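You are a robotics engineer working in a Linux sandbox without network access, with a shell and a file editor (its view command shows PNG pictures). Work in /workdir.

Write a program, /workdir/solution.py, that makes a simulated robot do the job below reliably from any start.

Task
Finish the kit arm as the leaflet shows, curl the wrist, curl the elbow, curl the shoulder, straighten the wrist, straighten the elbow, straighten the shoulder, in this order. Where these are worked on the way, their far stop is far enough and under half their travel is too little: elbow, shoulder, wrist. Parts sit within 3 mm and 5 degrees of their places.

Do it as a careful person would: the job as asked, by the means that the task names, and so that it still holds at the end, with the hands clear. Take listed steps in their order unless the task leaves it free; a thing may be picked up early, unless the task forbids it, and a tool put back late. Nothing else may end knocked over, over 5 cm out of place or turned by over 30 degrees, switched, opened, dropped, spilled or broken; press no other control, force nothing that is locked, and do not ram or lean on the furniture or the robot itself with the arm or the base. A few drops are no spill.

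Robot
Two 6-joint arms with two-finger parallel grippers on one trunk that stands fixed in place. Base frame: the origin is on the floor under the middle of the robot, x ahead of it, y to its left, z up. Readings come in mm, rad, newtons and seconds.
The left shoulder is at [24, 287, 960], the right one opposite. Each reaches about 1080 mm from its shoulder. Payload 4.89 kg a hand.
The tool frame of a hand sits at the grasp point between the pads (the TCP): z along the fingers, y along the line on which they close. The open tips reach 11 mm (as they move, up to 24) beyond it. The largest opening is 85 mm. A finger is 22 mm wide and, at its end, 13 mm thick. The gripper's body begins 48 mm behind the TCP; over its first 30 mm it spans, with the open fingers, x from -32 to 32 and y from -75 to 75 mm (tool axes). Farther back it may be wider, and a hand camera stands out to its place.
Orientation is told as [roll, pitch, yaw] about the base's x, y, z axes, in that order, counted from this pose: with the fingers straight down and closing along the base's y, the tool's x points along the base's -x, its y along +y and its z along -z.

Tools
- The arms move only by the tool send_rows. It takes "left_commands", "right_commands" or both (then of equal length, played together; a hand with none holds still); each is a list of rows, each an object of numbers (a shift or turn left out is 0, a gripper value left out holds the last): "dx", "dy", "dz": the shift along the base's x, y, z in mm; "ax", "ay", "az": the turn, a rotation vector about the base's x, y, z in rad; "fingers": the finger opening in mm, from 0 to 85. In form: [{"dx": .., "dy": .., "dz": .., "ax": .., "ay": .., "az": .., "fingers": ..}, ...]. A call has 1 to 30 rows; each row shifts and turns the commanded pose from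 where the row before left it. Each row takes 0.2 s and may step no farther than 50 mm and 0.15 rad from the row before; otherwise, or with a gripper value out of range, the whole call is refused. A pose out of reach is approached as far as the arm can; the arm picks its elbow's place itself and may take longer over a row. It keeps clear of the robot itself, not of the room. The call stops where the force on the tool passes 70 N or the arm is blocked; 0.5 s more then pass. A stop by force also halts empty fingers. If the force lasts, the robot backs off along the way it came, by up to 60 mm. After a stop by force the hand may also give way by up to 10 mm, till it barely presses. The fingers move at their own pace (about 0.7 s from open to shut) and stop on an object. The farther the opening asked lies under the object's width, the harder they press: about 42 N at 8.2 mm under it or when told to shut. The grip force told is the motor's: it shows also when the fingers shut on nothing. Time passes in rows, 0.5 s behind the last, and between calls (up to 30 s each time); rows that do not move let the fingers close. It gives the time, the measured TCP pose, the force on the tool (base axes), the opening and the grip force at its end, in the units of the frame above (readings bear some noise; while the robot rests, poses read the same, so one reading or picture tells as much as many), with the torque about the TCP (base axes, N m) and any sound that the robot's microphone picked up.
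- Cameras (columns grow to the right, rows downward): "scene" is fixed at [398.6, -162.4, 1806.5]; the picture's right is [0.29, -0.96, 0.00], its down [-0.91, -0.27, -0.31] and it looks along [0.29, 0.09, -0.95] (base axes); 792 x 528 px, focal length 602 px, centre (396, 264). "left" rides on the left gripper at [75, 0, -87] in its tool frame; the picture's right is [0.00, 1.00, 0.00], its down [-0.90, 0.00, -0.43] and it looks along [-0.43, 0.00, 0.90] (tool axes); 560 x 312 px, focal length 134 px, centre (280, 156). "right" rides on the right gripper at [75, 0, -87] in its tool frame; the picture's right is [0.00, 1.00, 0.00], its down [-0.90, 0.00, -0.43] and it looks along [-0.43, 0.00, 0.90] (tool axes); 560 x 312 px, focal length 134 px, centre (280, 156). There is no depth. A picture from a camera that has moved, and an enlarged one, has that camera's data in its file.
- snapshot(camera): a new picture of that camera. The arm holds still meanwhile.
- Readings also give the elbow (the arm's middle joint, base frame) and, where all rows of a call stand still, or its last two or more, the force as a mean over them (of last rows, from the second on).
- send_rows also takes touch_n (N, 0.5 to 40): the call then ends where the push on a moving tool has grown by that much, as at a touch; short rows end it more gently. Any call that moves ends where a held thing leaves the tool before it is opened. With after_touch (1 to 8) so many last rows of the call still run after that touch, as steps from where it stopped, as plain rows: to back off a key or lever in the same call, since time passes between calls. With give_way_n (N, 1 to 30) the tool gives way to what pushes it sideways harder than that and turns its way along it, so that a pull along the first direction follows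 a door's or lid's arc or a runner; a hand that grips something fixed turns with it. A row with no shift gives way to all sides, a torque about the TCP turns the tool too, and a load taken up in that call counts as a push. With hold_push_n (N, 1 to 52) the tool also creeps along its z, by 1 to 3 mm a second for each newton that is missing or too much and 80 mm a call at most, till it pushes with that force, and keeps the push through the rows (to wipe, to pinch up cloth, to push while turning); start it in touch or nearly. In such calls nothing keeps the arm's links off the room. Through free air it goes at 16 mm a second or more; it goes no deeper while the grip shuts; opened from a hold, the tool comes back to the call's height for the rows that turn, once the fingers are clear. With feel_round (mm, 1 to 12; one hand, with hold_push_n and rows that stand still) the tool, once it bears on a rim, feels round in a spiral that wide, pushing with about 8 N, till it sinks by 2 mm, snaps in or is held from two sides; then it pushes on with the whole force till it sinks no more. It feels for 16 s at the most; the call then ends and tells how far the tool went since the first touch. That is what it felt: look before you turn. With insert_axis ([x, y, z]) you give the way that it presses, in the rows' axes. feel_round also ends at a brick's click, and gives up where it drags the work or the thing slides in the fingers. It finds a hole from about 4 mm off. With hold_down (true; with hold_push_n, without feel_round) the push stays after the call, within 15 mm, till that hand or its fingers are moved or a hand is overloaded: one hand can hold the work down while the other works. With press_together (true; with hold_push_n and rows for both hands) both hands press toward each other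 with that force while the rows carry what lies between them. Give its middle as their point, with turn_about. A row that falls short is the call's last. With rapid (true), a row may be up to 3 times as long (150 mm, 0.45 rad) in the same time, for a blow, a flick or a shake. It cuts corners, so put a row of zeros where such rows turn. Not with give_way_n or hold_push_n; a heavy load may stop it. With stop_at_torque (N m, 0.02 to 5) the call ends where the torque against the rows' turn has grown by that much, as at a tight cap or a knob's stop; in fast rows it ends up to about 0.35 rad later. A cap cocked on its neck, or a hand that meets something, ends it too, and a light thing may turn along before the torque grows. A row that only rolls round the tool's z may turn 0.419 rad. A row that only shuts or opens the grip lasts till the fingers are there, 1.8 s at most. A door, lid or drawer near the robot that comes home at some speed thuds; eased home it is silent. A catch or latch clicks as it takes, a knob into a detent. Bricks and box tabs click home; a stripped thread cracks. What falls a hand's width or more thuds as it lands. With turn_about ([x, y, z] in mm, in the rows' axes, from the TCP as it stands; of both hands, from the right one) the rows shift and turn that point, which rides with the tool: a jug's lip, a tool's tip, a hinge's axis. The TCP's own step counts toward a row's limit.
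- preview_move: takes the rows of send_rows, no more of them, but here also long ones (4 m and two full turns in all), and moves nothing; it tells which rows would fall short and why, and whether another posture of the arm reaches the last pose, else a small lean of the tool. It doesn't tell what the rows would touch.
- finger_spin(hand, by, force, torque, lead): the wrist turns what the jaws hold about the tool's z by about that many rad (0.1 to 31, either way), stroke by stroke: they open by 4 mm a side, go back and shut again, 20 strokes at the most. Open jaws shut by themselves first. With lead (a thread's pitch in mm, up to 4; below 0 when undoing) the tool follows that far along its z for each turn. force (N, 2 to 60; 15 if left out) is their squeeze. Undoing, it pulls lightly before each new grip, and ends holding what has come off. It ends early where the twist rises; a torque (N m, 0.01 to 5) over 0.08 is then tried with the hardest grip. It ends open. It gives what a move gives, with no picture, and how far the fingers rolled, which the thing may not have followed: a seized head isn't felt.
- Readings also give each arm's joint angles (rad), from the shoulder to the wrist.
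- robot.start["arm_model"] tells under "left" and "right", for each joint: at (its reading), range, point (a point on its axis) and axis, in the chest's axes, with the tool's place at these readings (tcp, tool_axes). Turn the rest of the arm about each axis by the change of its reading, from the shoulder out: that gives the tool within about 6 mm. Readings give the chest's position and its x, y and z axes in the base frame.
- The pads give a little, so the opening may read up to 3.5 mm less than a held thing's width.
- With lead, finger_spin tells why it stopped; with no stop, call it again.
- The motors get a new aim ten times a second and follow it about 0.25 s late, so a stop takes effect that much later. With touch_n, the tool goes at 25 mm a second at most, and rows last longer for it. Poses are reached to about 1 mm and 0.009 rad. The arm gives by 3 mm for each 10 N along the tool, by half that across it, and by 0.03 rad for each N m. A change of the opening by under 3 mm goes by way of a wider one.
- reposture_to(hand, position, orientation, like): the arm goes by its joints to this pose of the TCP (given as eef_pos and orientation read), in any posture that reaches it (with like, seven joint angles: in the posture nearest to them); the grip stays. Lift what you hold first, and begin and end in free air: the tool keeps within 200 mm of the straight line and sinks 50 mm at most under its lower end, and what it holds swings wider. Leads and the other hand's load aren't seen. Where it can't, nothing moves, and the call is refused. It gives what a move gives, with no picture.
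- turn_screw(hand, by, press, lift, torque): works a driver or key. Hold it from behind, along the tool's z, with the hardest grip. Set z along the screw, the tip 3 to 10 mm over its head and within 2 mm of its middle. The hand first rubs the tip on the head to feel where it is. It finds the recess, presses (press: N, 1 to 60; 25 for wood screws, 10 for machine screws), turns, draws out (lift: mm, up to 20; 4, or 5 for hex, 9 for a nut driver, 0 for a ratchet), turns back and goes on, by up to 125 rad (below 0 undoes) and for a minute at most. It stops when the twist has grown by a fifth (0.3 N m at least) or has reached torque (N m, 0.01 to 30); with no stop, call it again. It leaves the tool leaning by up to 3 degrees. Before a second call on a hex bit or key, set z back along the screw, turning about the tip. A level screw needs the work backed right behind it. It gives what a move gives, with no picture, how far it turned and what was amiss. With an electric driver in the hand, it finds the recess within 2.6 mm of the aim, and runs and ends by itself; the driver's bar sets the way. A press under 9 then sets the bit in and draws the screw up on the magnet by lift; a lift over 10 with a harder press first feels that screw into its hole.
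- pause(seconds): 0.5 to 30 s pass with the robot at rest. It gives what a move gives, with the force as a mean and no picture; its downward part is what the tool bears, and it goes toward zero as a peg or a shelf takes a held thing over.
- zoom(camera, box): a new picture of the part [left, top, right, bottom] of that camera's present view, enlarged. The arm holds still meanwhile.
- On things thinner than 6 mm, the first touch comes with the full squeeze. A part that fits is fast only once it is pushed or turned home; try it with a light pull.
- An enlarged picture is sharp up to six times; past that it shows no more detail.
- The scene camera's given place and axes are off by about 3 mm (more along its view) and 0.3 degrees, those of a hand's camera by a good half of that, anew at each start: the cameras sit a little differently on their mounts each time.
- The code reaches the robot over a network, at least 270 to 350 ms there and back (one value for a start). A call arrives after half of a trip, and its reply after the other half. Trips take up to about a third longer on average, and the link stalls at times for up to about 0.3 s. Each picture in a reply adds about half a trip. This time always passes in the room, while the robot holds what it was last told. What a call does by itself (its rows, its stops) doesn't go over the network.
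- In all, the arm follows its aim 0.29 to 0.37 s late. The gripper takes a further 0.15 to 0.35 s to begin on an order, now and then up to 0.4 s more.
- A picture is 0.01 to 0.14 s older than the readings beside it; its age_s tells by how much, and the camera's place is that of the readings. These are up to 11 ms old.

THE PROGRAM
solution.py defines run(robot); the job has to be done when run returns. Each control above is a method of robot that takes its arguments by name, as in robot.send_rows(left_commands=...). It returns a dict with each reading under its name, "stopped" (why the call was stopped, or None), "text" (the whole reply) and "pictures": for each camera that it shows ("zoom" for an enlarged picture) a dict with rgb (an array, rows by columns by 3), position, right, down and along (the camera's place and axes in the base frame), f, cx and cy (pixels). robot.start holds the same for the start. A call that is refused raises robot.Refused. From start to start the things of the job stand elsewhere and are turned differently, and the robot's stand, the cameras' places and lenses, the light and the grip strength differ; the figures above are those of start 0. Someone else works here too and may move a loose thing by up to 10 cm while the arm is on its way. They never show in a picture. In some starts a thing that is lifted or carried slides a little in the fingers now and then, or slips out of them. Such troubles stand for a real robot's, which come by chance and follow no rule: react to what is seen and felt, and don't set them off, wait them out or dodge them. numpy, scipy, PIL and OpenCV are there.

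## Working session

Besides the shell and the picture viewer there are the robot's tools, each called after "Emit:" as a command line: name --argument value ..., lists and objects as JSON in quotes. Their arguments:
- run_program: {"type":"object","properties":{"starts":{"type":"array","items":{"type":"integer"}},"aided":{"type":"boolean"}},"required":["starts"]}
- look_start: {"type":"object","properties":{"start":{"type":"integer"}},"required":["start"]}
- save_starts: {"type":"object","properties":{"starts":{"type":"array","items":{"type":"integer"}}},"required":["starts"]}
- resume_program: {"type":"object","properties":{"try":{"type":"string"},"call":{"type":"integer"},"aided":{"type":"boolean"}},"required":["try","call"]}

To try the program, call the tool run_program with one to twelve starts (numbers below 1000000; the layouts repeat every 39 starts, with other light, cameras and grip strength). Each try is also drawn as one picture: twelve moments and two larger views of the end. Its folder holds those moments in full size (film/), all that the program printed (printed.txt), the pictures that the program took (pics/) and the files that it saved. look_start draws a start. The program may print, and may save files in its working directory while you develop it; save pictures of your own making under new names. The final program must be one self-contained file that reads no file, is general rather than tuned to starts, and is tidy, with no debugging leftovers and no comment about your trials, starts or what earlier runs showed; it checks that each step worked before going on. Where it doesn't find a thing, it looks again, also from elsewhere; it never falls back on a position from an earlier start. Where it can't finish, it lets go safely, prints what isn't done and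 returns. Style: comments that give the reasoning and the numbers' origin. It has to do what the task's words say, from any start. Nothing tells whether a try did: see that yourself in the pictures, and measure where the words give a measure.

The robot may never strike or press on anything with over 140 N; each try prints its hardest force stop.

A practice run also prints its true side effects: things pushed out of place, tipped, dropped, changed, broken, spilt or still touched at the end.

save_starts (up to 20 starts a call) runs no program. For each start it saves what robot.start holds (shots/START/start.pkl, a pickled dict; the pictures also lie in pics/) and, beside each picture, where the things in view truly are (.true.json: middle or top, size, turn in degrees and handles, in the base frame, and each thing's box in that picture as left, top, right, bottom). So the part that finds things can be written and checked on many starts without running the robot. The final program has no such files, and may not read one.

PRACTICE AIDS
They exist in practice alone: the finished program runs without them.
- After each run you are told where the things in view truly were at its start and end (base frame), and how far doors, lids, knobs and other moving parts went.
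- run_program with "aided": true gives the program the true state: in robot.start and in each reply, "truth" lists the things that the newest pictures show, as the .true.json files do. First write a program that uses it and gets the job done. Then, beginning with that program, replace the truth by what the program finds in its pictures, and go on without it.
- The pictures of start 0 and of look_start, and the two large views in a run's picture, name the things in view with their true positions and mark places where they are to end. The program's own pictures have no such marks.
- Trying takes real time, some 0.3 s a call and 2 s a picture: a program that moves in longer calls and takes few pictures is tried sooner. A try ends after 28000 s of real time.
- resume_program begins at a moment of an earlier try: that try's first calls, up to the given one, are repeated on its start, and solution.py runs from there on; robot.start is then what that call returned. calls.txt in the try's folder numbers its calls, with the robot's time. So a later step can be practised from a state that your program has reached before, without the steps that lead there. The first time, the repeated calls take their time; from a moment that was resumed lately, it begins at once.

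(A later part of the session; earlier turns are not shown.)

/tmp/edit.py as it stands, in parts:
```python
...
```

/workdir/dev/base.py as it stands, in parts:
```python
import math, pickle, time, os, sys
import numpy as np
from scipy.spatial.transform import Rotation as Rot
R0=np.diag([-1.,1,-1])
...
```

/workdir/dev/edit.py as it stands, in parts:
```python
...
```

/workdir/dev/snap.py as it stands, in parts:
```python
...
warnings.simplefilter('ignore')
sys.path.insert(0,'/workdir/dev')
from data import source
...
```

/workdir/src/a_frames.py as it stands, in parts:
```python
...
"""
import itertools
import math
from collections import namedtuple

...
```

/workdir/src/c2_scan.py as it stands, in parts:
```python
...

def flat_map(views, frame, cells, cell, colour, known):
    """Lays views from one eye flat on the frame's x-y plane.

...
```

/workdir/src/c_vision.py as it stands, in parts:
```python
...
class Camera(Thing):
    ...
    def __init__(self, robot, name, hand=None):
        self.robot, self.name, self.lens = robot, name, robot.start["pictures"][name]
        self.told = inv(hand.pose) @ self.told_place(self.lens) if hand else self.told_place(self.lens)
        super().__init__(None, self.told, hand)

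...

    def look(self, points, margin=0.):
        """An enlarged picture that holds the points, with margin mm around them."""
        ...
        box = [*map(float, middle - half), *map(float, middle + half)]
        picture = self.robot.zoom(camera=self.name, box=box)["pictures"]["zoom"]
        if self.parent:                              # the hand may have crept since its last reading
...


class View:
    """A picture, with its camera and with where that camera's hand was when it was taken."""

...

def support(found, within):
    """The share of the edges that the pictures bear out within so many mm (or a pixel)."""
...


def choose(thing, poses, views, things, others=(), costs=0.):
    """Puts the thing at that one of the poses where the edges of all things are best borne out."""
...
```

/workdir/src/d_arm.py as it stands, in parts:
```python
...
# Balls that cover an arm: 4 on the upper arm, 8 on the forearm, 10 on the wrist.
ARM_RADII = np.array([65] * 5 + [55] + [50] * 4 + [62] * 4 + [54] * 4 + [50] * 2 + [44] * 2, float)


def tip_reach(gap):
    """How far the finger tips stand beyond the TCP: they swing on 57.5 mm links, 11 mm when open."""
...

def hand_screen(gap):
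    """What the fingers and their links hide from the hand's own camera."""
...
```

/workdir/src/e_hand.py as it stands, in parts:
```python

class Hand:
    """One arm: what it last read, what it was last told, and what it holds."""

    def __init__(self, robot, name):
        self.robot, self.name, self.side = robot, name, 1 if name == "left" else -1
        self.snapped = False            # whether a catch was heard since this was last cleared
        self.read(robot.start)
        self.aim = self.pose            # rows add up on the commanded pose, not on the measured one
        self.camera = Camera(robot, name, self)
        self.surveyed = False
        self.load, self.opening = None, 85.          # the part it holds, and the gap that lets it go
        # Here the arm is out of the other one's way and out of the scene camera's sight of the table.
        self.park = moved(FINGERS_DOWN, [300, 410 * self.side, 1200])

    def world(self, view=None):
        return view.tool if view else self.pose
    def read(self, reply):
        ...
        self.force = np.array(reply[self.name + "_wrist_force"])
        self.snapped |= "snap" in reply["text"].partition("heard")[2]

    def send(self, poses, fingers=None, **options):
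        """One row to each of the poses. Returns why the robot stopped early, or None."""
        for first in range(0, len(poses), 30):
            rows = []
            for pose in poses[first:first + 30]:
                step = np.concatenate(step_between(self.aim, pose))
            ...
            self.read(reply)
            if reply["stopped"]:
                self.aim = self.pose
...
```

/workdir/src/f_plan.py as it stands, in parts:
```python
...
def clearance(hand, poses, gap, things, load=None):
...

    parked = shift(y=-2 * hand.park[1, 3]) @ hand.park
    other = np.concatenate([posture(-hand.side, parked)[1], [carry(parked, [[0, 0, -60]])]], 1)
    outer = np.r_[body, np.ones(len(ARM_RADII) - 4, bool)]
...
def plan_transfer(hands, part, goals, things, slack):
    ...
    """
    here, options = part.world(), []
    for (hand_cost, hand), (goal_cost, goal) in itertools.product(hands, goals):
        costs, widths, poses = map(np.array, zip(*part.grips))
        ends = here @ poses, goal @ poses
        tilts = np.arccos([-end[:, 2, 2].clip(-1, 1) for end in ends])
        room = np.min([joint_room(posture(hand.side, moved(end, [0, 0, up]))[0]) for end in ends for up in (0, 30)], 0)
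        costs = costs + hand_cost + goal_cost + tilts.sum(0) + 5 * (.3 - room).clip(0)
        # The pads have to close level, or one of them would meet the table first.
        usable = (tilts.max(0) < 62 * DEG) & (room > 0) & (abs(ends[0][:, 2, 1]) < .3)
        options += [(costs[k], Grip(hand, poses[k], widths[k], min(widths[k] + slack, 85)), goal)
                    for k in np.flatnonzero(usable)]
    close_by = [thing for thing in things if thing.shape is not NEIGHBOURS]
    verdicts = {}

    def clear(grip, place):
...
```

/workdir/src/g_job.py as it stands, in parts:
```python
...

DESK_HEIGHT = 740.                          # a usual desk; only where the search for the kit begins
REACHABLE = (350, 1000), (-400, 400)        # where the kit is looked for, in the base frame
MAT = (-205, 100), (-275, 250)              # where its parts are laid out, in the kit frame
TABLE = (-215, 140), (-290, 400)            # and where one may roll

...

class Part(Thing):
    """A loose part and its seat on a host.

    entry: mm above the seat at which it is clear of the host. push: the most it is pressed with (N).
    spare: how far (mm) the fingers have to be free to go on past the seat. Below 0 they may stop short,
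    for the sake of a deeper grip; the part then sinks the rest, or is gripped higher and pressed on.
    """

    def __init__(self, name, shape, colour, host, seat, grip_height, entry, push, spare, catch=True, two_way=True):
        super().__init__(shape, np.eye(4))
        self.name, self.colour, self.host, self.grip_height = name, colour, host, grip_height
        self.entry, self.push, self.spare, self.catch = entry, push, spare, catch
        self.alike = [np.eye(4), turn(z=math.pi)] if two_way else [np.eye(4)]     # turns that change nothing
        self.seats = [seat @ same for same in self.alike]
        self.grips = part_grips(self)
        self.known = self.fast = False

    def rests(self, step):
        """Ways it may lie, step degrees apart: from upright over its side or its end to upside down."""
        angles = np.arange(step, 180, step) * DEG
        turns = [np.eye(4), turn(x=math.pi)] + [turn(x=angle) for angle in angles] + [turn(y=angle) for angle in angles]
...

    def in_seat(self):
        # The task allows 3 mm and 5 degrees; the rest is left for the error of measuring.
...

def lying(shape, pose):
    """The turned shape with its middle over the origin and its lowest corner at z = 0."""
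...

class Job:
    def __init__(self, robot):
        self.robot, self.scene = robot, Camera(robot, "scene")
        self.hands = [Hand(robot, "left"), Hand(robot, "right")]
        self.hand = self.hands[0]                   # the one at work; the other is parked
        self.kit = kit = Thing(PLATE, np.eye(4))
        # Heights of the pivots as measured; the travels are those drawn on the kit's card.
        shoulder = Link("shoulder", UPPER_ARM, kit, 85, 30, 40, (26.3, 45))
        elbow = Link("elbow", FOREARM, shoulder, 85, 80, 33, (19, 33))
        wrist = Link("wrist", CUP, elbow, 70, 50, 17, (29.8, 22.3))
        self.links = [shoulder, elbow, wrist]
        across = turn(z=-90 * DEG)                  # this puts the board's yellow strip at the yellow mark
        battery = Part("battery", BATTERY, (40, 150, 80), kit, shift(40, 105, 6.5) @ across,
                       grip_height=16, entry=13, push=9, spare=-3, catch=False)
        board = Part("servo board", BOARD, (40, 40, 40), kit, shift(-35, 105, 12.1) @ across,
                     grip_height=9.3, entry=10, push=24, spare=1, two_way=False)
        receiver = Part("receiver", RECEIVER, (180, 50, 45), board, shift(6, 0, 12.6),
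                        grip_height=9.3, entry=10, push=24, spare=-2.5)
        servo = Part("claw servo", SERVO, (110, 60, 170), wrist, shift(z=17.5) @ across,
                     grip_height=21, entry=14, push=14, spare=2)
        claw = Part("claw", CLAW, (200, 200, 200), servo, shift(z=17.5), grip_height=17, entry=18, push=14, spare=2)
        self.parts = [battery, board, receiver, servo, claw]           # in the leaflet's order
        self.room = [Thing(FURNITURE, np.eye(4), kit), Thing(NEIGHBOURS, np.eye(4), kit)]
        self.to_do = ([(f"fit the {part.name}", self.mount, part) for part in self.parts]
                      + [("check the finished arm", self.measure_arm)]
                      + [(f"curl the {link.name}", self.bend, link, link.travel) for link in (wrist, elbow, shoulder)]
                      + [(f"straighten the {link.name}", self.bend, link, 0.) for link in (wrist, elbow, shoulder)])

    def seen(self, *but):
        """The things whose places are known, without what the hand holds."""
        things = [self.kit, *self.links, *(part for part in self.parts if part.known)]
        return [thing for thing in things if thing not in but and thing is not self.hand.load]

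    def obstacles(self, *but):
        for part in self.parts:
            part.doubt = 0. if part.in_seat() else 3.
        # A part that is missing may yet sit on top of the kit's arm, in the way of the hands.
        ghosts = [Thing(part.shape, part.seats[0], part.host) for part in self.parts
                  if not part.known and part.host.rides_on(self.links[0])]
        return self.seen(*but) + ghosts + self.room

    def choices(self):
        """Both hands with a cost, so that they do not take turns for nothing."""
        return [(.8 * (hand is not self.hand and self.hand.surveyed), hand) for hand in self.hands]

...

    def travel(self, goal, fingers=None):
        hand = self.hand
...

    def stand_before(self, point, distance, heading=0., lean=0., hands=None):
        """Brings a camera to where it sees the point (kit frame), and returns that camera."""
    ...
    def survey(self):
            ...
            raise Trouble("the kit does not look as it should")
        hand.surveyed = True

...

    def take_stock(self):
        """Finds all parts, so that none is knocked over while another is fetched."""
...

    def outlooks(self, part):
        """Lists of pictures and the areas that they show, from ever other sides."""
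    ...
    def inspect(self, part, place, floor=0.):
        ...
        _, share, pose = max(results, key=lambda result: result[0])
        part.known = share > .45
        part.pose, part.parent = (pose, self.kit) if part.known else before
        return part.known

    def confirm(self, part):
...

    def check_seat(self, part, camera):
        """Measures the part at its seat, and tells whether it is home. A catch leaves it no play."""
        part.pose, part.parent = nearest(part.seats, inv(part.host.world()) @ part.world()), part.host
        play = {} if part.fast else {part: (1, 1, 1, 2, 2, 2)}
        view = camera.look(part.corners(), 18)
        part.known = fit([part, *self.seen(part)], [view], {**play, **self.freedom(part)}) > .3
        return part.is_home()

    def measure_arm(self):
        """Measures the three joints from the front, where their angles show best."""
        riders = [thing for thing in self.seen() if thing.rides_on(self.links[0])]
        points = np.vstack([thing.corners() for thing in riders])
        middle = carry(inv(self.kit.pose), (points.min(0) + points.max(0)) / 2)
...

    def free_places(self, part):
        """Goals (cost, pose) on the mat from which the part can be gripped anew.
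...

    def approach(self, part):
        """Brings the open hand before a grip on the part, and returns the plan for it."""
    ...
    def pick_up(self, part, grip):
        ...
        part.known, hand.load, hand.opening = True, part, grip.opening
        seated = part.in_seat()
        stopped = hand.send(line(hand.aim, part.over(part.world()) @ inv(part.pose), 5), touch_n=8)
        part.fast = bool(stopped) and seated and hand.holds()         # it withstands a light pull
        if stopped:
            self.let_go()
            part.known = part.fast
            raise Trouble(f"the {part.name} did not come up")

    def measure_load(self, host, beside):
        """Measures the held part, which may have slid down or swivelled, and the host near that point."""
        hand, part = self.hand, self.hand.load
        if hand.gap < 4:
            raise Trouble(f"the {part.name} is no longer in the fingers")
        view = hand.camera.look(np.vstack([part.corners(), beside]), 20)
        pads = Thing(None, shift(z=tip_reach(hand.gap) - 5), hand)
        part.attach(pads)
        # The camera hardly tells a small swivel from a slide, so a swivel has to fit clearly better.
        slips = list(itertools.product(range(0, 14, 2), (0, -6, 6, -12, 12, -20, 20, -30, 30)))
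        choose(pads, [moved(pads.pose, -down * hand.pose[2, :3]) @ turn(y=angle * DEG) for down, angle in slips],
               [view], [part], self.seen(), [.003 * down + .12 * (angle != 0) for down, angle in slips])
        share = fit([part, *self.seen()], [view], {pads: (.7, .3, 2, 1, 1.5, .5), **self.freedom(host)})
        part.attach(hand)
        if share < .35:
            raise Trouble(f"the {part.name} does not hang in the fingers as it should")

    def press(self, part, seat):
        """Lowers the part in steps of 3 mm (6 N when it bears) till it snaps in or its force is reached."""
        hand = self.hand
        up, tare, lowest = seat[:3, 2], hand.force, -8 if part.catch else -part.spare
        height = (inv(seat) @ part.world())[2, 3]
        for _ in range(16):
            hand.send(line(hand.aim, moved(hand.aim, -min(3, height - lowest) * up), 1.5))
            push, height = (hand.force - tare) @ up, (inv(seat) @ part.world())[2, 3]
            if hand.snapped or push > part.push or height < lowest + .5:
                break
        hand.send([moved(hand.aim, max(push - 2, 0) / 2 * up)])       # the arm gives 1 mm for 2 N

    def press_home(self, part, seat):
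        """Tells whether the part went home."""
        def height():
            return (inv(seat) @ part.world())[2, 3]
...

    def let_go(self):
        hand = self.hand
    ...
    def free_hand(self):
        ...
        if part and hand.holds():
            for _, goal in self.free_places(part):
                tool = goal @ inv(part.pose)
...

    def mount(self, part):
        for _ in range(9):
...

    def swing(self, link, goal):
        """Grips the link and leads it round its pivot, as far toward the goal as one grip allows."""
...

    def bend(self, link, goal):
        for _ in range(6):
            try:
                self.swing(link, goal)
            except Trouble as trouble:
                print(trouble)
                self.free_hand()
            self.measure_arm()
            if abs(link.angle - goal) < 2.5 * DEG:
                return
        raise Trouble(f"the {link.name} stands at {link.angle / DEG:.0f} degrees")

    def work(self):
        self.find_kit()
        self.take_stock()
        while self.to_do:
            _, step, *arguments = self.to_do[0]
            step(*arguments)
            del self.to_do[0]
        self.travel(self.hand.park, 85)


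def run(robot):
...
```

```bash
cd /workdir; rm -rf src_bak2; cp -r src src_bak2; cat > dev/e6.py <<'E'
import sys; sys.path.insert(0,'/workdir/dev')
from edit import *
# camera: poses come from the readings alone
block(C,"        self.told = inv(hand.pose)","    def look(",'''        place = shift(*self.lens["position"])
        place[:3, :3] = Rotation.from_matrix(np.array([self.lens[axis] for axis in ("right", "down", "along")]).T).as_matrix()
        # The places told with later pictures are not used: they lie up to 2 mm beside the hand's readings.
        super().__init__(None, inv(hand.pose) @ place if hand else place, hand)

''')
block(C,"        picture = self.robot.zoom(","class View",'''        return View(self.robot.zoom(camera=self.name, box=box)["pictures"]["zoom"], self)


''')
sub(C,'''def choose(thing''','''def evidence(thing, views, others):
    """How many more edges are borne out with the thing than without it, as a share of its own.

    Its edges may well coincide with those of what it covers, so its own support alone can mislead.
    """
    both, without = (find_edges(things, views, [], .4) for things in ([thing, *others], others))
    return (borne(both, .3) - borne(without, .3)) / (sum(e.lengths.sum() for e in both if e.thing is thing) + 10)


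def choose(thing''')
block(C,"def support(","def evidence(",'''def borne(found, within):
    """The length of the edges that the pictures bear out within so many mm (or a pixel)."""
    return sum((e.lengths * e.trust * (abs(e.offsets) < max(1, within * e.scale))).sum() for e in found)


def support(found, within):
    return borne(found, within) / (sum(e.lengths.sum() for e in found) + 10)


''')
# hand
block(H,"    def __init__(self, robot, name):","    def world(",'''    def __init__(self, robot, name):
        self.robot, self.name, self.side = robot, name, 1 if name == "left" else -1
        self.clicks = []                # each "snap" and "pop" of a catch since this was last cleared
        self.read(robot.start)
        self.aim = self.pose            # rows add up on the commanded pose, not on the measured one
        self.camera = Camera(robot, name, self)
        self.kit_pose = None            # as this hand measures it; the two hands differ by up to 3 mm
        self.load, self.opening = None, 85.          # the part it holds, and the gap that lets it go
        self.park = parking_place(self.side, robot.start["pictures"]["scene"])
        self.other_park = parking_place(-self.side, robot.start["pictures"]["scene"])

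''')
sub(H,'''        self.snapped |= "snap" in reply["text"].partition("heard")[2]''','''        self.clicks += re.findall(r"\\b(snap|pop)", "".join(re.findall("heard:.*", reply["text"])))''')
sub(A,"import math\n","import math\nimport re\n")
sub(D,"def hand_screen(",'''def parking_place(side, lens):
    """A pose where the arm is out of the other one's way and out of the scene camera's sight of the table."""
    eye, along = np.array(lens["position"]), np.array(lens["along"])
    middle = eye + along * (DESK_HEIGHT - eye[2]) / along[2]
    rays = np.array([middle + (x, y, 0) for x, y in itertools.product(range(-250, 251, 50), repeat=2)]) - eye
    rays /= norm(rays, axis=1)[:, None]

    def hidden(pose):
        balls = hand_balls(85)
        centres = np.vstack([posture(side, pose)[1][0], carry(pose, balls[:, :3])]) - eye
        return (norm(np.cross(rays[:, None], centres), axis=2) < np.r_[ARM_RADII, balls[:, 3]]).any(1).sum() // 4

    places = (300, 410), (200, 410), (100, 410), (200, 300), (200, 550), (100, 550)
    return min((moved(FINGERS_DOWN, [x, y * side, 1200]) for x, y in places), key=hidden)


def hand_screen(''')
sub(G,'''DESK_HEIGHT = 740.                          # a usual desk; only where the search for the kit begins
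''','')
sub(D,'''def tip_reach(''','''DESK_HEIGHT = 740.         # a usual desk; only where the search for the kit begins


def tip_reach(''')
sub(D,'''[44] * 2, float)


DESK''','''[44] * 2, float)
DESK''')
sub(P,'''    parked = shift(y=-2 * hand.park[1, 3]) @ hand.park
    other = np.concatenate([posture(-hand.side, parked)[1], [carry(parked, [[0, 0, -60]])]], 1)''','''    other = np.concatenate([posture(-hand.side, hand.other_park)[1], [carry(hand.other_park, [[0, 0, -60]])]], 1)''')
E
python dev/e6.py; cat > dev/y7.py <<'E'
exec(open('/workdir/dev/snap.py').read())
for k in list(range(20))+list(range(39,49)):
    s=pickle.load(open(f'/workdir/shots/{k}/start.pkl','rb')); print(k,[parking_place(sd,s['pictures']['scene'])[:2,3].astype(int).tolist() for sd in(1,-1)],end='; ')
E
python dev/y7.py
```

```text
0 [[300, 410], [300, -410]]; 1 [[300, 410], [300, -410]]; 2 [[300, 410], [300, -410]]; 3 [[300, 410], [300, -410]]; 4 [[300, 410], [300, -410]]; 5 [[300, 410], [300, -410]]; 6 [[300, 410], [300, -410]]; 7 [[300, 410], [300, -410]]; 8 [[300, 410], [300, -410]]; 9 [[300, 410], [300, -410]]; 10 [[300, 410], [300, -410]]; 11 [[300, 410], [300, -410]]; 12 [[300, 410], [300, -410]]; 13 [[300, 410], [300, -410]]; 14 [[300, 410], [300, -410]]; 15 [[100, 410], [300, -410]]; 16 [[300, 410], [300, -410]]; 17 [[300, 410], [300, -410]]; 18 [[300, 410], [300, -410]]; 19 [[300, 410], [300, -410]]; 39 [[300, 410], [300, -410]]; 40 [[300, 410], [300, -410]]; 41 [[300, 410], [300, -410]]; 42 [[300, 410], [300, -410]]; 43 [[300, 410], [300, -410]]; 44 [[300, 410], [300, -410]]; 45 [[300, 410], [300, -410]]; 46 [[300, 410], [300, -410]]; 47 [[300, 410], [300, -410]]; 48 [[300, 410], [300, -410]]; 
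```

```bash
cd /workdir; python - <<'E'
import sys; sys.path.insert(0,'/workdir/dev')
from edit import *
sub(D,'''    places = (300, 410), (200, 410), (100, 410), (200, 300), (200, 550), (100, 550)
    return min((moved(FINGERS_DOWN, [x, y * side, 1200]) for x, y in places), key=hidden)''','''    places = (300, 410, 1200), (220, 270, 1200), (300, 300, 1300), (220, 600, 1200)
    return min((moved(FINGERS_DOWN, [x, y * side, z]) for x, y, z in places), key=hidden)''')
E
python dev/y7.py | tr ';' '\n' | grep -v '300, 410], .300, -410'
```

```text
 15 [[220, 270], [300, -410]]
 
```

```bash
cd /workdir; cat > dev/e7.py <<'E'
import sys; sys.path.insert(0,'/workdir/dev')
from edit import *
sub(C,'self.robot.zoom(camera=self.name, box=box)','self.robot.call("zoom", camera=self.name, box=box)')
sub(H,'''        self.clicks = []                # each "snap" and "pop" of a catch since this was last cleared
''','')
block(H,'        self.clicks += re','\n    def send(','')
sub(H,'class Hand:','''class Robot:
    """The robot's controls, and a count of the catches that hold: one more for a snap, one less for a pop."""

    def __init__(self, controls):
        self.controls, self.start, self.catches = controls, controls.start, 0

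    def call(self, control, **arguments):
        try:
            reply = getattr(self.controls, control)(**arguments)
        except self.controls.Refused as refusal:
            raise Trouble(f"{control} was refused: {refusal}") from refusal
        heard = " ".join(re.findall("heard:.*", reply["text"]))
        self.catches += heard.count("snap") - heard.count("pop")
        return reply


class Hand:''')
block(H,'''            rows = []
''','''            if reply["stopped"]:''','''            stretch = [self.aim, *poses[first:first + 30]]
            rows = [dict(zip(("dx", "dy", "dz", "ax", "ay", "az"), map(float, np.concatenate(step_between(a, b)))))
                    for a, b in zip(stretch, stretch[1:])]
            if fingers is not None:
                rows[0]["fingers"] = float(fingers)
            reply = self.robot.call("send_rows", **{self.name + "_commands": rows}, **options)
            self.read(reply)
            self.aim = stretch[-1]
''')
# planner
block(P,'''    here, options = part.world(), []''','''    close_by =''','''    here, options = part.world(), []
    grip_costs, widths, poses = map(np.array, zip(*part.grips))
    for (hand_cost, hand), (goal_cost, goal) in itertools.product(hands, goals):
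        ends = np.array([here @ poses, goal @ poses])
        tilts = np.arccos(-ends[..., 2, 2].clip(-1, 1))
        # The pads have to close about level, or one of them would meet the table first.
        usable = np.flatnonzero((tilts.max(0) < 62 * DEG) & (abs(ends[..., 2, 1]).max(0) < .45))
        if len(usable):
            ends = [moved(end[usable], [0, 0, up]) for end in ends for up in (0, 30)]
            room = np.min([joint_room(posture(hand.side, end)[0]) for end in ends], 0)
            costs = (grip_costs + tilts.sum(0))[usable] + hand_cost + goal_cost + 5 * (.3 - room).clip(0)
            options += [(cost, Grip(hand, poses[k], widths[k], min(widths[k] + slack, 85)), goal)
                        for cost, k in zip(costs[room > 0], usable[room > 0])]
''')
sub(P,'def plan_bend(','''def plan_push(hands, part, things):
    """The best way to set the finger tips on top of a part, one toward each of its ends; or None."""
    (height, gap), options = part.top, []
    for (cost, hand), side, tilt in itertools.product(hands, (-1, 1), range(-40, 41, 10)):
        # Tilted tips bear with their round corners: 5 mm in radius, and 6 mm off the tool's axis.
        pose = (shift(z=height + 5) @ turn(z=side * math.pi / 2) @ turn(y=tilt * DEG) @ FINGERS_DOWN
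                @ shift(6 * np.sign(tilt), 0, 5 - tip_reach(gap)))
        tool = part.world() @ pose
        if clearance(hand, [tool, *line(tool, tool @ BACK, 8)], 30, things).min() > 2:
            room = joint_room(posture(hand.side, tool)[0])[0]
            options.append((cost + abs(tilt) / 25 + 5 * max(.3 - room, 0), Grip(hand, pose, gap, 30)))
    return min(options, key=lambda option: option[0])[1] if options else None


def plan_bend(''')
# job
block(G,'class Part(Thing):','    def rests(','''class Part(Thing):
    """A loose part and its seat on a host.

    rank: how many catches hold once it and the parts before it are home; 0 if it just lies in its seat.
    entry: mm above the seat at which it is clear of the host. push: the most it is pressed with (N).
    spare: how far (mm) the fingers have to be free to go on past the seat. Below 0 they may stop short,
    for the sake of a deeper grip; the part then sinks the rest and is pressed home from above.
    top: the height at which the finger tips then bear on it, and their gap.
    """

    def __init__(self, name, shape, colour, host, seat, rank, grip_height, entry, push, spare, top, two_way=True):
        super().__init__(shape, np.eye(4))
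        self.name, self.colour, self.host, self.rank, self.grip_height = name, colour, host, rank, grip_height
        self.entry, self.push, self.spare, self.top = entry, push, spare, top
        self.alike = [np.eye(4), turn(z=math.pi)] if two_way else [np.eye(4)]     # turns that change nothing
        self.seats = [seat @ same for same in self.alike]
        self.grips = part_grips(self)
        self.known = False

''')
block(G,'    def in_seat(self):','def lying(','''    def in_seat(self, distance=2.4, angle=4):
        """The task allows 3 mm and 5 degrees; the rest is left for the error of measuring."""
        return self.known and any(near(self.world(), self.host.world() @ seat, distance, angle * DEG) for seat in self.seats)


''')
block(G,'class Job:','    def seen(','''class Job:
    def __init__(self, controls):
        self.robot = robot = Robot(controls)
        self.scene, self.backdrop = Camera(robot, "scene"), None       # and its first picture of the table
        self.hands = [Hand(robot, "left"), Hand(robot, "right")]
        self.hand = self.hands[0]                   # the one at work; the other is parked
        self.kit = kit = Thing(PLATE, np.eye(4))
        # Heights of the pivots and travels from stop to stop, as measured on the kit.
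        shoulder = Link("shoulder", UPPER_ARM, kit, 85, 30, 40, (26.3, 45))
        elbow = Link("elbow", FOREARM, shoulder, 85, 80, 33, (19, 33))
        wrist = Link("wrist", CUP, elbow, 70, 50, 17, (29.8, 22.3))
        self.links = [shoulder, elbow, wrist]
        across = turn(z=-90 * DEG)                  # this puts the board's yellow strip at the yellow mark
        # The catches of the boards take 10 to 14 N, those on the arm up to 9.
        battery = Part("battery", BATTERY, (40, 150, 80), kit, shift(40, 105, 6.5) @ across, rank=0,
                       grip_height=16, entry=13, push=9, spare=-3, top=(19, 0))
        board = Part("servo board", BOARD, (40, 40, 40), kit, shift(-35, 105, 12.1) @ across, rank=1,
                     grip_height=9.3, entry=10, push=24, spare=1, top=(18.7, 0), two_way=False)
        receiver = Part("receiver", RECEIVER, (180, 50, 45), board, shift(6, 0, 12.6), rank=2,
                        grip_height=9.3, entry=10, push=24, spare=-2.5, top=(15.1, 0))
        servo = Part("claw servo", SERVO, (110, 60, 170), wrist, shift(z=17.5) @ across, rank=3,
                     grip_height=21, entry=14, push=14, spare=2, top=(25.4, 10))
        claw = Part("claw", CLAW, (200, 200, 200), servo, shift(z=17.5), rank=4,
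                    grip_height=17, entry=18, push=14, spare=2, top=(52, 12))
        self.parts = [battery, board, receiver, servo, claw]           # in the leaflet's order
        self.room = [Thing(FURNITURE, np.eye(4), kit), Thing(NEIGHBOURS, np.eye(4), kit)]
        self.moves = ([(f"curl the {link.name}", link, link.travel) for link in (wrist, elbow, shoulder)]
                      + [(f"straighten the {link.name}", link, 0.) for link in (wrist, elbow, shoulder)])
        self.moves_made = 0

    def is_fast(self, part):
        return 0 < part.rank <= self.robot.catches

    def is_home(self, part):
        return part.in_seat() and (self.is_fast(part) or not part.rank)

    def on_arm(self, thing):
        return thing.rides_on(self.links[0])

''')
sub(G,'''                  if not part.known and part.host.rides_on(self.links[0])]''','''                  if not part.known and self.on_arm(part.host)]''')
sub(G,'self.hand.surveyed), hand)','self.hand.kit_pose is not None), hand)')
block(G,'    def travel(self','    def stand_before(','''    def way(self, stops, gaps):
        """The poses, row by row, of a clear way through the stops; or None."""
        hand, poses = self.hand, []
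        load = carry(hand.load.pose, hand.load.shape.box) if hand.load else None
        if stops[1:-1] and clearance(hand, stops[1:-1], hand.gap, self.obstacles(), load).min() < TRAVEL_ROOM:
            return None
        for start, goal in zip(stops, stops[1:]):
            corners = route(hand, start, goal, gaps, self.obstacles(), load)
            if not corners:
                return None
            for a, b in zip(corners, corners[1:]):
                if not near(a, b, .01, 1e-4):
                    poses += sweep(hand, a, b, 32 if hand.load else 42) + [b]      # a still row keeps the corner
        return poses or stops[-1:]

    def travel(self, goal, fingers=None):
        hand = self.hand
        gaps = {hand.gap, fingers or hand.gap}
        ways = [self.way([hand.aim, goal], gaps)]
        low, high = sorted((hand.aim, goal), key=lambda pose: pose[2, 3])
        if hand.load and high[2, 3] - low[2, 3] > 100:       # a load is better turned where it can't fall far
            ways.append(self.way([hand.aim, moved(high, low[:3, 3] - high[:3, 3]), goal], gaps))
        if not any(ways):
            ways = [self.way([hand.aim, hand.park, goal], gaps)]
        if not any(ways):
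            raise Trouble(f"there is no clear way for the {hand.name} hand")
        hand.follow(min(filter(None, ways), key=lambda way: sum(pose[2, 3] - DESK_HEIGHT for pose in way)), fingers=fingers)

    def use(self, hand):
        if hand is not self.hand:
            self.travel(self.hand.park, 85)
            self.hand = hand
            if hand.kit_pose is not None:
                self.kit.pose = hand.kit_pose
        if hand.kit_pose is None:
            self.survey()

''')
sub(G,'        hand.surveyed = True','        hand.kit_pose = kit.pose')
block(G,'    def take_stock(self):','    def outlooks(','''    def table_picture(self):
        return self.scene.look(carry(self.kit.pose, [(x, y, 0) for x, y in itertools.product(*TABLE)]), 40)

    def take_stock(self):
        """Finds all parts, so that none is knocked over while another is fetched."""
        self.backdrop, views = self.table_picture(), self.cover(self.scene, MAT)
        for part in self.parts:
            merit, pose = self.search(part, views, MAT, [np.eye(4)])[0]
            if merit > 1.:
                part.pose, part.parent, part.known = pose, self.kit, True
        for part in self.parts:
            if not part.known:
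                with contextlib.suppress(Trouble):   # it is looked for again when its turn comes
                    self.locate(part)

    def changed_areas(self):
        """The places on the table that the scene camera shows otherwise than at first, with pictures of them."""
        self.travel(self.hand.park, 85)
        spots = carry(inv(self.kit.pose), changes(self.backdrop, self.table_picture(), self.kit.pose[2, 3] + 10))
        areas = [around(spot, 25) for spot in spots if all(low < at < high for at, (low, high) in zip(spot, TABLE))]
        return [(self.cover(self.scene, area), area) for area in areas[:14]]

''')
sub(A,"import itertools\n","import contextlib\nimport itertools\n")
sub(A,"from collections import namedtuple","from collections import Counter, namedtuple")
sub(G,'''        part.known = share > .45
        part.pose, part.parent = (pose, self.kit) if part.known else before
        return part.known
''','''        part.pose = pose
        # The neighbours have parts of the same shapes in other colours.
        part.known = share > .45 and max(coloured(part, view) for view in views) > .1
        if not part.known:
            part.pose, part.parent = before
        elif part.in_seat(6, 10):
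            part.attach(part.host)
        return part.known
''')
sub(S,'def flat_map(','''def coloured(part, view):
    """How much the picture shows the part's colour where the part is taken to be (0 to 1)."""
    pixels = view.project(carry(part.world(), (part.shape.box + part.shape.middle) / 2))[0]
    columns, rows = pixels[view.holds(pixels)].astype(int).T
    return likeness(view.rgb[rows, columns], part.colour).sum() / len(pixels)


def flat_map(''')
block(G,'    def check_seat(','    def measure_arm(','''    def check_seat(self, part, camera):
        """Measures the part at its seat, and tells whether it is there. A catch leaves it no play."""
        part.pose, part.parent = nearest(part.seats, inv(part.host.world()) @ part.world()), part.host
        play = {} if self.is_fast(part) else {part: (1, 1, 1, 2, 2, 2)}
        views = [camera.look(part.corners(), 18)]
        share = fit([part, *self.seen(part)], views, {**play, **self.freedom(part)})
        part.known = share > .3 and evidence(part, views, self.seen(part)) > .15
        return part.known

''')
sub(G,'if thing.rides_on(self.links[0])]\n        points','if self.on_arm(thing)]\n        points')
block(G,'    def free_places(','    def approach(','''    def free_places(self, part, attitudes):
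        """Goals (cost, pose) on the mat, with the part turned in one of these ways, from which it is gripped anew."""
        here = carry(inv(self.kit.pose), part.world()[:3, 3])
        spots = [(-135, y, 0) for y in range(-210, 181, 65)] + [(x, -180, 0) for x in (-55, 20)]
        spots = [spot for spot in spots if all(
            thing.shape.distance(carry(inv(thing.world()) @ self.kit.pose, [spot]), np.zeros(1))[0] > 48
            for thing in self.seen(part))]
        # Near the robot both arms can come from straight above.
        spots.sort(key=lambda spot: norm(here - spot) + 2 * max(norm(carry(self.kit.pose, spot)[:2]) - 650, 0))
        # Lying as it will sit, it can be gripped as its seat asks.
        return [(k / 4 + abs(angle + 90) / 90,
                 self.kit.pose @ shift(*spot) @ turn(z=angle * DEG) @ lying(part.shape, attitude))
                for k, spot in enumerate(spots[:3]) for angle in range(-270, 90, 45) for attitude in attitudes]

    def plan(self, part):
        """A grip and where it takes the part: to its seat (told too) or else to a better place on the mat.

        A part that has toppled is first set upright, since a slanting grip on its corner bears little pressing.
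        One that is upside down can't be turned over in one grip, and is leant so far over that it tips.
        """
        here = part.world()
        seats = [(0, part.host.world() @ seat @ shift(z=-part.spare)) for seat in part.seats]
        upright = self.free_places(part, [np.eye(4)])
        if here[2, 2] > .9:
            aims = [seats, upright]
        elif here[2, 2] > -.4:
            aims = [upright, seats]
        else:
            aims = [self.free_places(part, [turn(*np.multiply(axis, side * lean * DEG)) for side in (-1, 1)])
                    for lean in (65, 78) for axis in ((0, 1), (1, 0))]
        for goals, slack in itertools.product(aims + [self.free_places(part, [here])], (12, 7)):
            plan = plan_transfer(self.choices(), part, goals, self.obstacles(part), slack)
            if plan:
                return (*plan, next((seat for seat, (_, goal) in zip(part.seats, seats) if goal is plan[1]), None))
        part.known = False                           # perhaps it was measured wrongly
        raise Trouble(f"there is no way to grip the {part.name}")

''')
block(G,'''        seated = part.in_seat()
''','    def let_go(','''        seated = part.in_seat()
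        stopped = hand.send(line(hand.aim, part.over(part.world()) @ inv(part.pose), 5), touch_n=8)
        held_down = bool(stopped) and seated and hand.holds()          # it withstands a light pull
        self.robot.catches = part.rank if held_down else min(self.robot.catches, part.rank - 1)
        if stopped:
            self.let_go()
            part.attach(part.host if held_down else self.kit)
            part.known = held_down
            raise Trouble(f"the {part.name} did not come up")

    def measure_load(self, part):
        """Measures the held part, which may have slid down, and its host in one picture."""
        hand = self.hand
        if hand.gap < 4:
            raise Trouble(f"the {part.name} is no longer in the fingers")
        views = [hand.camera.look(np.vstack([part.corners(), (part.host.world() @ part.seats[0])[:3, 3]]), 20)]
        pads = Thing(None, shift(z=tip_reach(hand.gap) - 5), hand)
        part.attach(pads)
        slides = np.arange(-2, 14, 2)
        choose(pads, [moved(pads.pose, -down * hand.pose[2, :3]) for down in slides], views, [part], self.seen(),
               .005 * abs(slides))
        share = fit([part, *self.seen()], views, {pads: (.7, .3, 2, .5, .7, .5), **self.freedom(part.host)})
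        part.attach(hand)
        if share < .35:
            raise Trouble(f"the {part.name} does not hang in the fingers as it should")

    def press(self, part, up, depth):
        """Lowers the hand in steps of 3 mm (6 N when it bears) till the part is fast or its force is reached."""
        hand = self.hand
        tare, lowest = hand.force, hand.pose[:3, 3] @ up - depth
        for _ in range(16):
            hand.send(line(hand.aim, moved(hand.aim, -min(3, hand.pose[:3, 3] @ up - lowest) * up), 1.5))
            push = (hand.force - tare) @ up
            if self.is_fast(part) or push > part.push or hand.pose[:3, 3] @ up < lowest + .5:
                break
        if push > 6:
            hand.send([moved(hand.aim, (push - 3) / 2 * up)])          # the arm gives 1 mm for 2 N

    def lower_in(self, part, seat):
        """Lowers the held part into its seat, and tells whether it is so far in that it can be let go."""
        def height():
            return (inv(seat) @ part.world())[2, 3]

        hand, up, lowest = self.hand, seat[:3, 2], -8 if part.rank else -part.spare
        self.press(part, up, height() - lowest)
        if not self.is_fast(part) and height() > 4.5 and not self.on_arm(part.host):
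            # It stands on a rim. The kit's joints would give way to this search; the plate does not.
            hand.send([hand.aim] * 3, hold_push_n=10, feel_round=2, insert_axis=[*map(float, -up)])
            hand.aim = hand.pose
        return self.is_fast(part) or height() < 4.5

    def insert(self, part, seat):
        """A part that is in is never pulled back: if it jams, it takes its host along."""
        def above(height):
            return part.host.world() @ seat @ shift(z=height) @ inv(part.pose)

        hand = self.hand
        self.travel(part.over(part.host.world() @ seat @ shift(z=-part.spare)) @ inv(part.pose))
        # What the camera tells least well lies along the tool's x, so further tries go aside that way.
        for aside in 0, 2, -2:
            if not near(hand.aim, above(part.entry + TRAVEL_ROOM), 3, DEG):
                hand.go(above(part.entry + TRAVEL_ROOM), stride=6)
            self.measure_load(part)
            goal = moved(above(part.entry), aside * hand.pose[:3, 0] * [1, 1, 0])
            hand.go(goal, stride=5)
            hand.settle(goal)
            if self.lower_in(part, part.host.world() @ seat):
                self.let_go()
                if not self.check_seat(part, hand.camera):
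                    raise Trouble(f"the {part.name} does not sit in its place")
                return
        hand.go(above(part.entry + TRAVEL_ROOM), stride=6)
        raise Trouble(f"the {part.name} does not go in")

    def push_home(self, part):
        """Presses on a part that sits loose in its seat. Free of the grip, it finds its own way in."""
        part = [other for other in self.parts if other.known and other.rides_on(part)][-1]      # or on what it carries
        grip = plan_push(self.choices(), part, self.obstacles(part))
        if not grip:
            return
        self.use(hand := grip.hand)
        self.travel(part.world() @ grip.pose @ BACK, grip.opening)
        if self.check_seat(part, hand.camera):
            start, up = hand.aim, part.host.world()[:3, 2]
            above = moved(part.world() @ grip.pose, 6 * up)
            hand.go(above, stride=7, fingers=grip.width)
            hand.settle(above)
            self.press(part, up, 14)
            hand.follow(line(hand.aim, above, 6) + line(above, start, 15))
            hand.set_fingers(grip.opening)
            self.check_seat(part, hand.camera)
        if not part.known:
            raise Trouble(f"the {part.name} does not sit in its place")

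    def set_down(self, part, goal):
        """The table is felt for from 16 mm up, since the part may have slid down in the fingers."""
        hand, tool = self.hand, goal @ inv(part.pose)
        self.travel(part.over(goal) @ inv(part.pose))
        hand.go(moved(tool, [0, 0, 16]), stride=10)
        hand.send(line(hand.aim, moved(tool, [0, 0, -10]), 1.5), touch_n=2.5)
        self.let_go()
        part.pose = inv(self.kit.pose) @ goal
        part.known = goal[2, 2] > .99                # otherwise it may have tipped over

''')
sub(G,'for _, goal in self.free_places(part):','for _, goal in sorted(self.free_places(part, [np.eye(4)]), key=lambda place: place[0]):')
block(G,'    def mount(self','    def swing(','''    def advance(self, part):
        """Takes a part one step nearer to its place."""
        if not part.known:
            return self.locate(part)
        if part.in_seat(6, 10):
            self.push_home(part)
        if not self.is_home(part):
            grip, goal, seat = self.approach(part)
            self.pick_up(part, grip)
            self.set_down(part, goal) if seat is None else self.insert(part, seat)

    def check_parts(self):
        """Looks at all seats once more, and tells whether all parts are home."""
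        battery, board, receiver, servo, claw = self.parts
        camera = self.stand_before([0, 105, 15], 230)
        for part in battery, board, receiver:
            self.check_seat(part, camera)
        self.straighten()
        if not self.check_seat(claw, self.hand.camera):      # the claw hides most of the servo
            self.check_seat(servo, self.hand.camera)
        return all(map(self.is_home, self.parts))

    def assemble(self):
        """Fits the parts in the leaflet's order, and goes back to any that has come loose."""
        troubles, upset = Counter(), False
        for _ in range(80):
            part = next(itertools.filterfalse(self.is_home, self.parts), None)
            try:
                if not part:
                    if self.check_parts():
                        return
                elif upset and self.on_arm(part.host):       # the kit's arm may have been pushed
                    upset = False
                    self.straighten()
                else:
                    upset = False
                    self.advance(part)
            except Trouble as trouble:
                print(trouble)
                self.free_hand()
                upset = True
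                troubles[str(trouble)] += 1
                if troubles[str(trouble)] > 4:
                    break
        raise Trouble("the kit could not be finished")

''')
block(G,'    def bend(self',None,'''    def bend(self, link, goal):
        for _ in range(6):
            try:
                self.swing(link, goal)
            except Trouble as trouble:
                print(trouble)
                self.free_hand()
            self.measure_arm()
            if abs(link.angle - goal) < 2.5 * DEG:
                return
        if abs(link.angle - goal) > .15 * link.travel:
            raise Trouble(f"the {link.name} stands at {link.angle / DEG:.0f} degrees")

    def straighten(self):
        """Measures the kit's arm, and puts back any joint that has been pushed out of line."""
        self.measure_arm()
        for link in reversed(self.links):
            if link.angle > 3.5 * DEG:
                self.bend(link, 0.)

    def work(self):
        self.find_kit()
        self.take_stock()
        for _ in range(2):                           # once more if a part has come off on the way
            self.moves_made = 0
            self.assemble()
            for _, link, goal in self.moves:
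                self.bend(link, goal)
                self.moves_made += 1
            if self.check_parts():
                return

    def left_to_do(self):
        return ([f"fit the {part.name}" for part in self.parts if not self.is_home(part)]
                + [name for name, _, _ in self.moves[self.moves_made:]])


def run(robot):
    job = Job(robot)
    for step in job.work, job.free_hand, lambda: job.travel(job.hand.park, 85):
        try:
            step()
        except Trouble as trouble:
            print(f"stopped: {trouble}")
    print("not done: " + ", ".join(job.left_to_do()) if job.left_to_do() else "done")
''')
E
python dev/e7.py && python - <<'E'
import sys; sys.path.insert(0,'/workdir/dev')
from edit import *
sub(T,"cam {fmt(inv(s.hand.camera.told)@s.hand.camera.pose)}","cam {np.round(s.hand.camera.pose[:3,3],1)}")
sub(T,"wrap('press',lambda s,r,p,seat:f'{fmt(inv(seat)@p.world())} snapped {s.hand.snapped}')","wrap('push_home',lambda s,r,p:f'catches {s.robot.catches}'); wrap('check_parts',lambda s,r:str(r))")
sub(T,"wrap('press_home',lambda s,r,p,seat:f'{r} at {fmt(inv(seat)@p.world())}')","wrap('lower_in',lambda s,r,p,seat:f'{r} at {fmt(inv(seat)@p.world())} catches {s.robot.catches}')")
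sub(T," wrap('mount',lambda *a:'');","")
sub(T,"wrap('approach',lambda *a:''); ","")
sub(T,"@p.pose)} {versus(p)}',True)\nwrap('measure_arm'","@p.pose)} {versus(p)} ev {LAST.get(\"ev\",0):.2f}',True)\nwrap('measure_arm'")
sub(T,"wrap('inspect',lambda s,r,p,*a:f'{r} {versus(p)}',True)","wrap('inspect',lambda s,r,p,*a:f'{r} {versus(p)} col {LAST.pop(\"col\",0):.2f}',True)")
sub(T,"_search=Job.search","""_ev=evidence
def evidence(*a):
    LAST['ev']=_ev(*a); return LAST['ev']
_col=coloured
def coloured(*a):
    LAST['col']=_col(*a); return LAST['col']
_search=Job.search""")
sub(T,"        if isinstance(o,Spy): return 'robot'","        if isinstance(o,(Spy,Robot)): return 'robot'")
sub(T,"        return call\n","        return call\n    controls=None\n")
sub(T,"    controls=None\n","")
E
grep -n "told\|snapped\|\.fast\|surveyed\|is_home()" src/[a-g]_*.py src/c2*.py src/t_dev.py | cut -c1-140
```

```text
src/b_shapes.py:113:    """A shape at a pose, told in the frame of its parent: another thing, a hand, or the base (None)."""
src/c_vision.py:11:        # The places told with later pictures are not used: they lie up to 2 mm beside the hand's readings.
src/e_hand.py:20:    """One arm: what it last read, what it was last told, and what it holds."""
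src/g_job.py:386:        """A grip and where it takes the part: to its seat (told too) or else to a better place on the mat.
```

```bash
cd /workdir; ls; ls dev src; wc -l src/*.py; cat dev/build.sh
```

```text
dev
pics
runs
shots
solution.py
src
src_bak1
src_bak2
start0
dev:
base.py
build.sh
d1.py
d2.py
d3.py
d4.py
data.py
e1.py
e2.py
e3.py
e4.py
e5.py
e6.py
e7.py
edit.py
g1.py
g2.py
g3.py
g4.py
g5.py
g6.py
g7.py
g8.py
g9.py
geo.py
kin.py
lg.sh
ortho.py
ov.py
park.py
pp.py
s1.py
s2.py
s3.py
s4.py
sim.py
snap.py
tr.py
view.py
x1.py
y1.py
y2.py
y3.py
y4.py
y5.py
y6.py
y7.py

src:
a_frames.py
b_shapes.py
c2_scan.py
c_vision.py
d_arm.py
e_hand.py
f_plan.py
g_job.py
t1.py
t2.py
t3.py
t4.py
t5.py
t6.py
t_base.py
t_dev.py
    76 src/a_frames.py
   177 src/b_shapes.py
   120 src/c2_scan.py
   164 src/c_vision.py
   101 src/d_arm.py
    88 src/e_hand.py
   231 src/f_plan.py
   682 src/g_job.py
    48 src/t1.py
    11 src/t2.py
    68 src/t3.py
    85 src/t4.py
    27 src/t5.py
    14 src/t6.py
    50 src/t_base.py
   123 src/t_dev.py
  2065 total
#!/bin/bash
cd /workdir/src; cat a_frames.py b_shapes.py c_vision.py c2_scan.py d_arm.py e_hand.py f_plan.py g_job.py "$@" > ../solution.py
```

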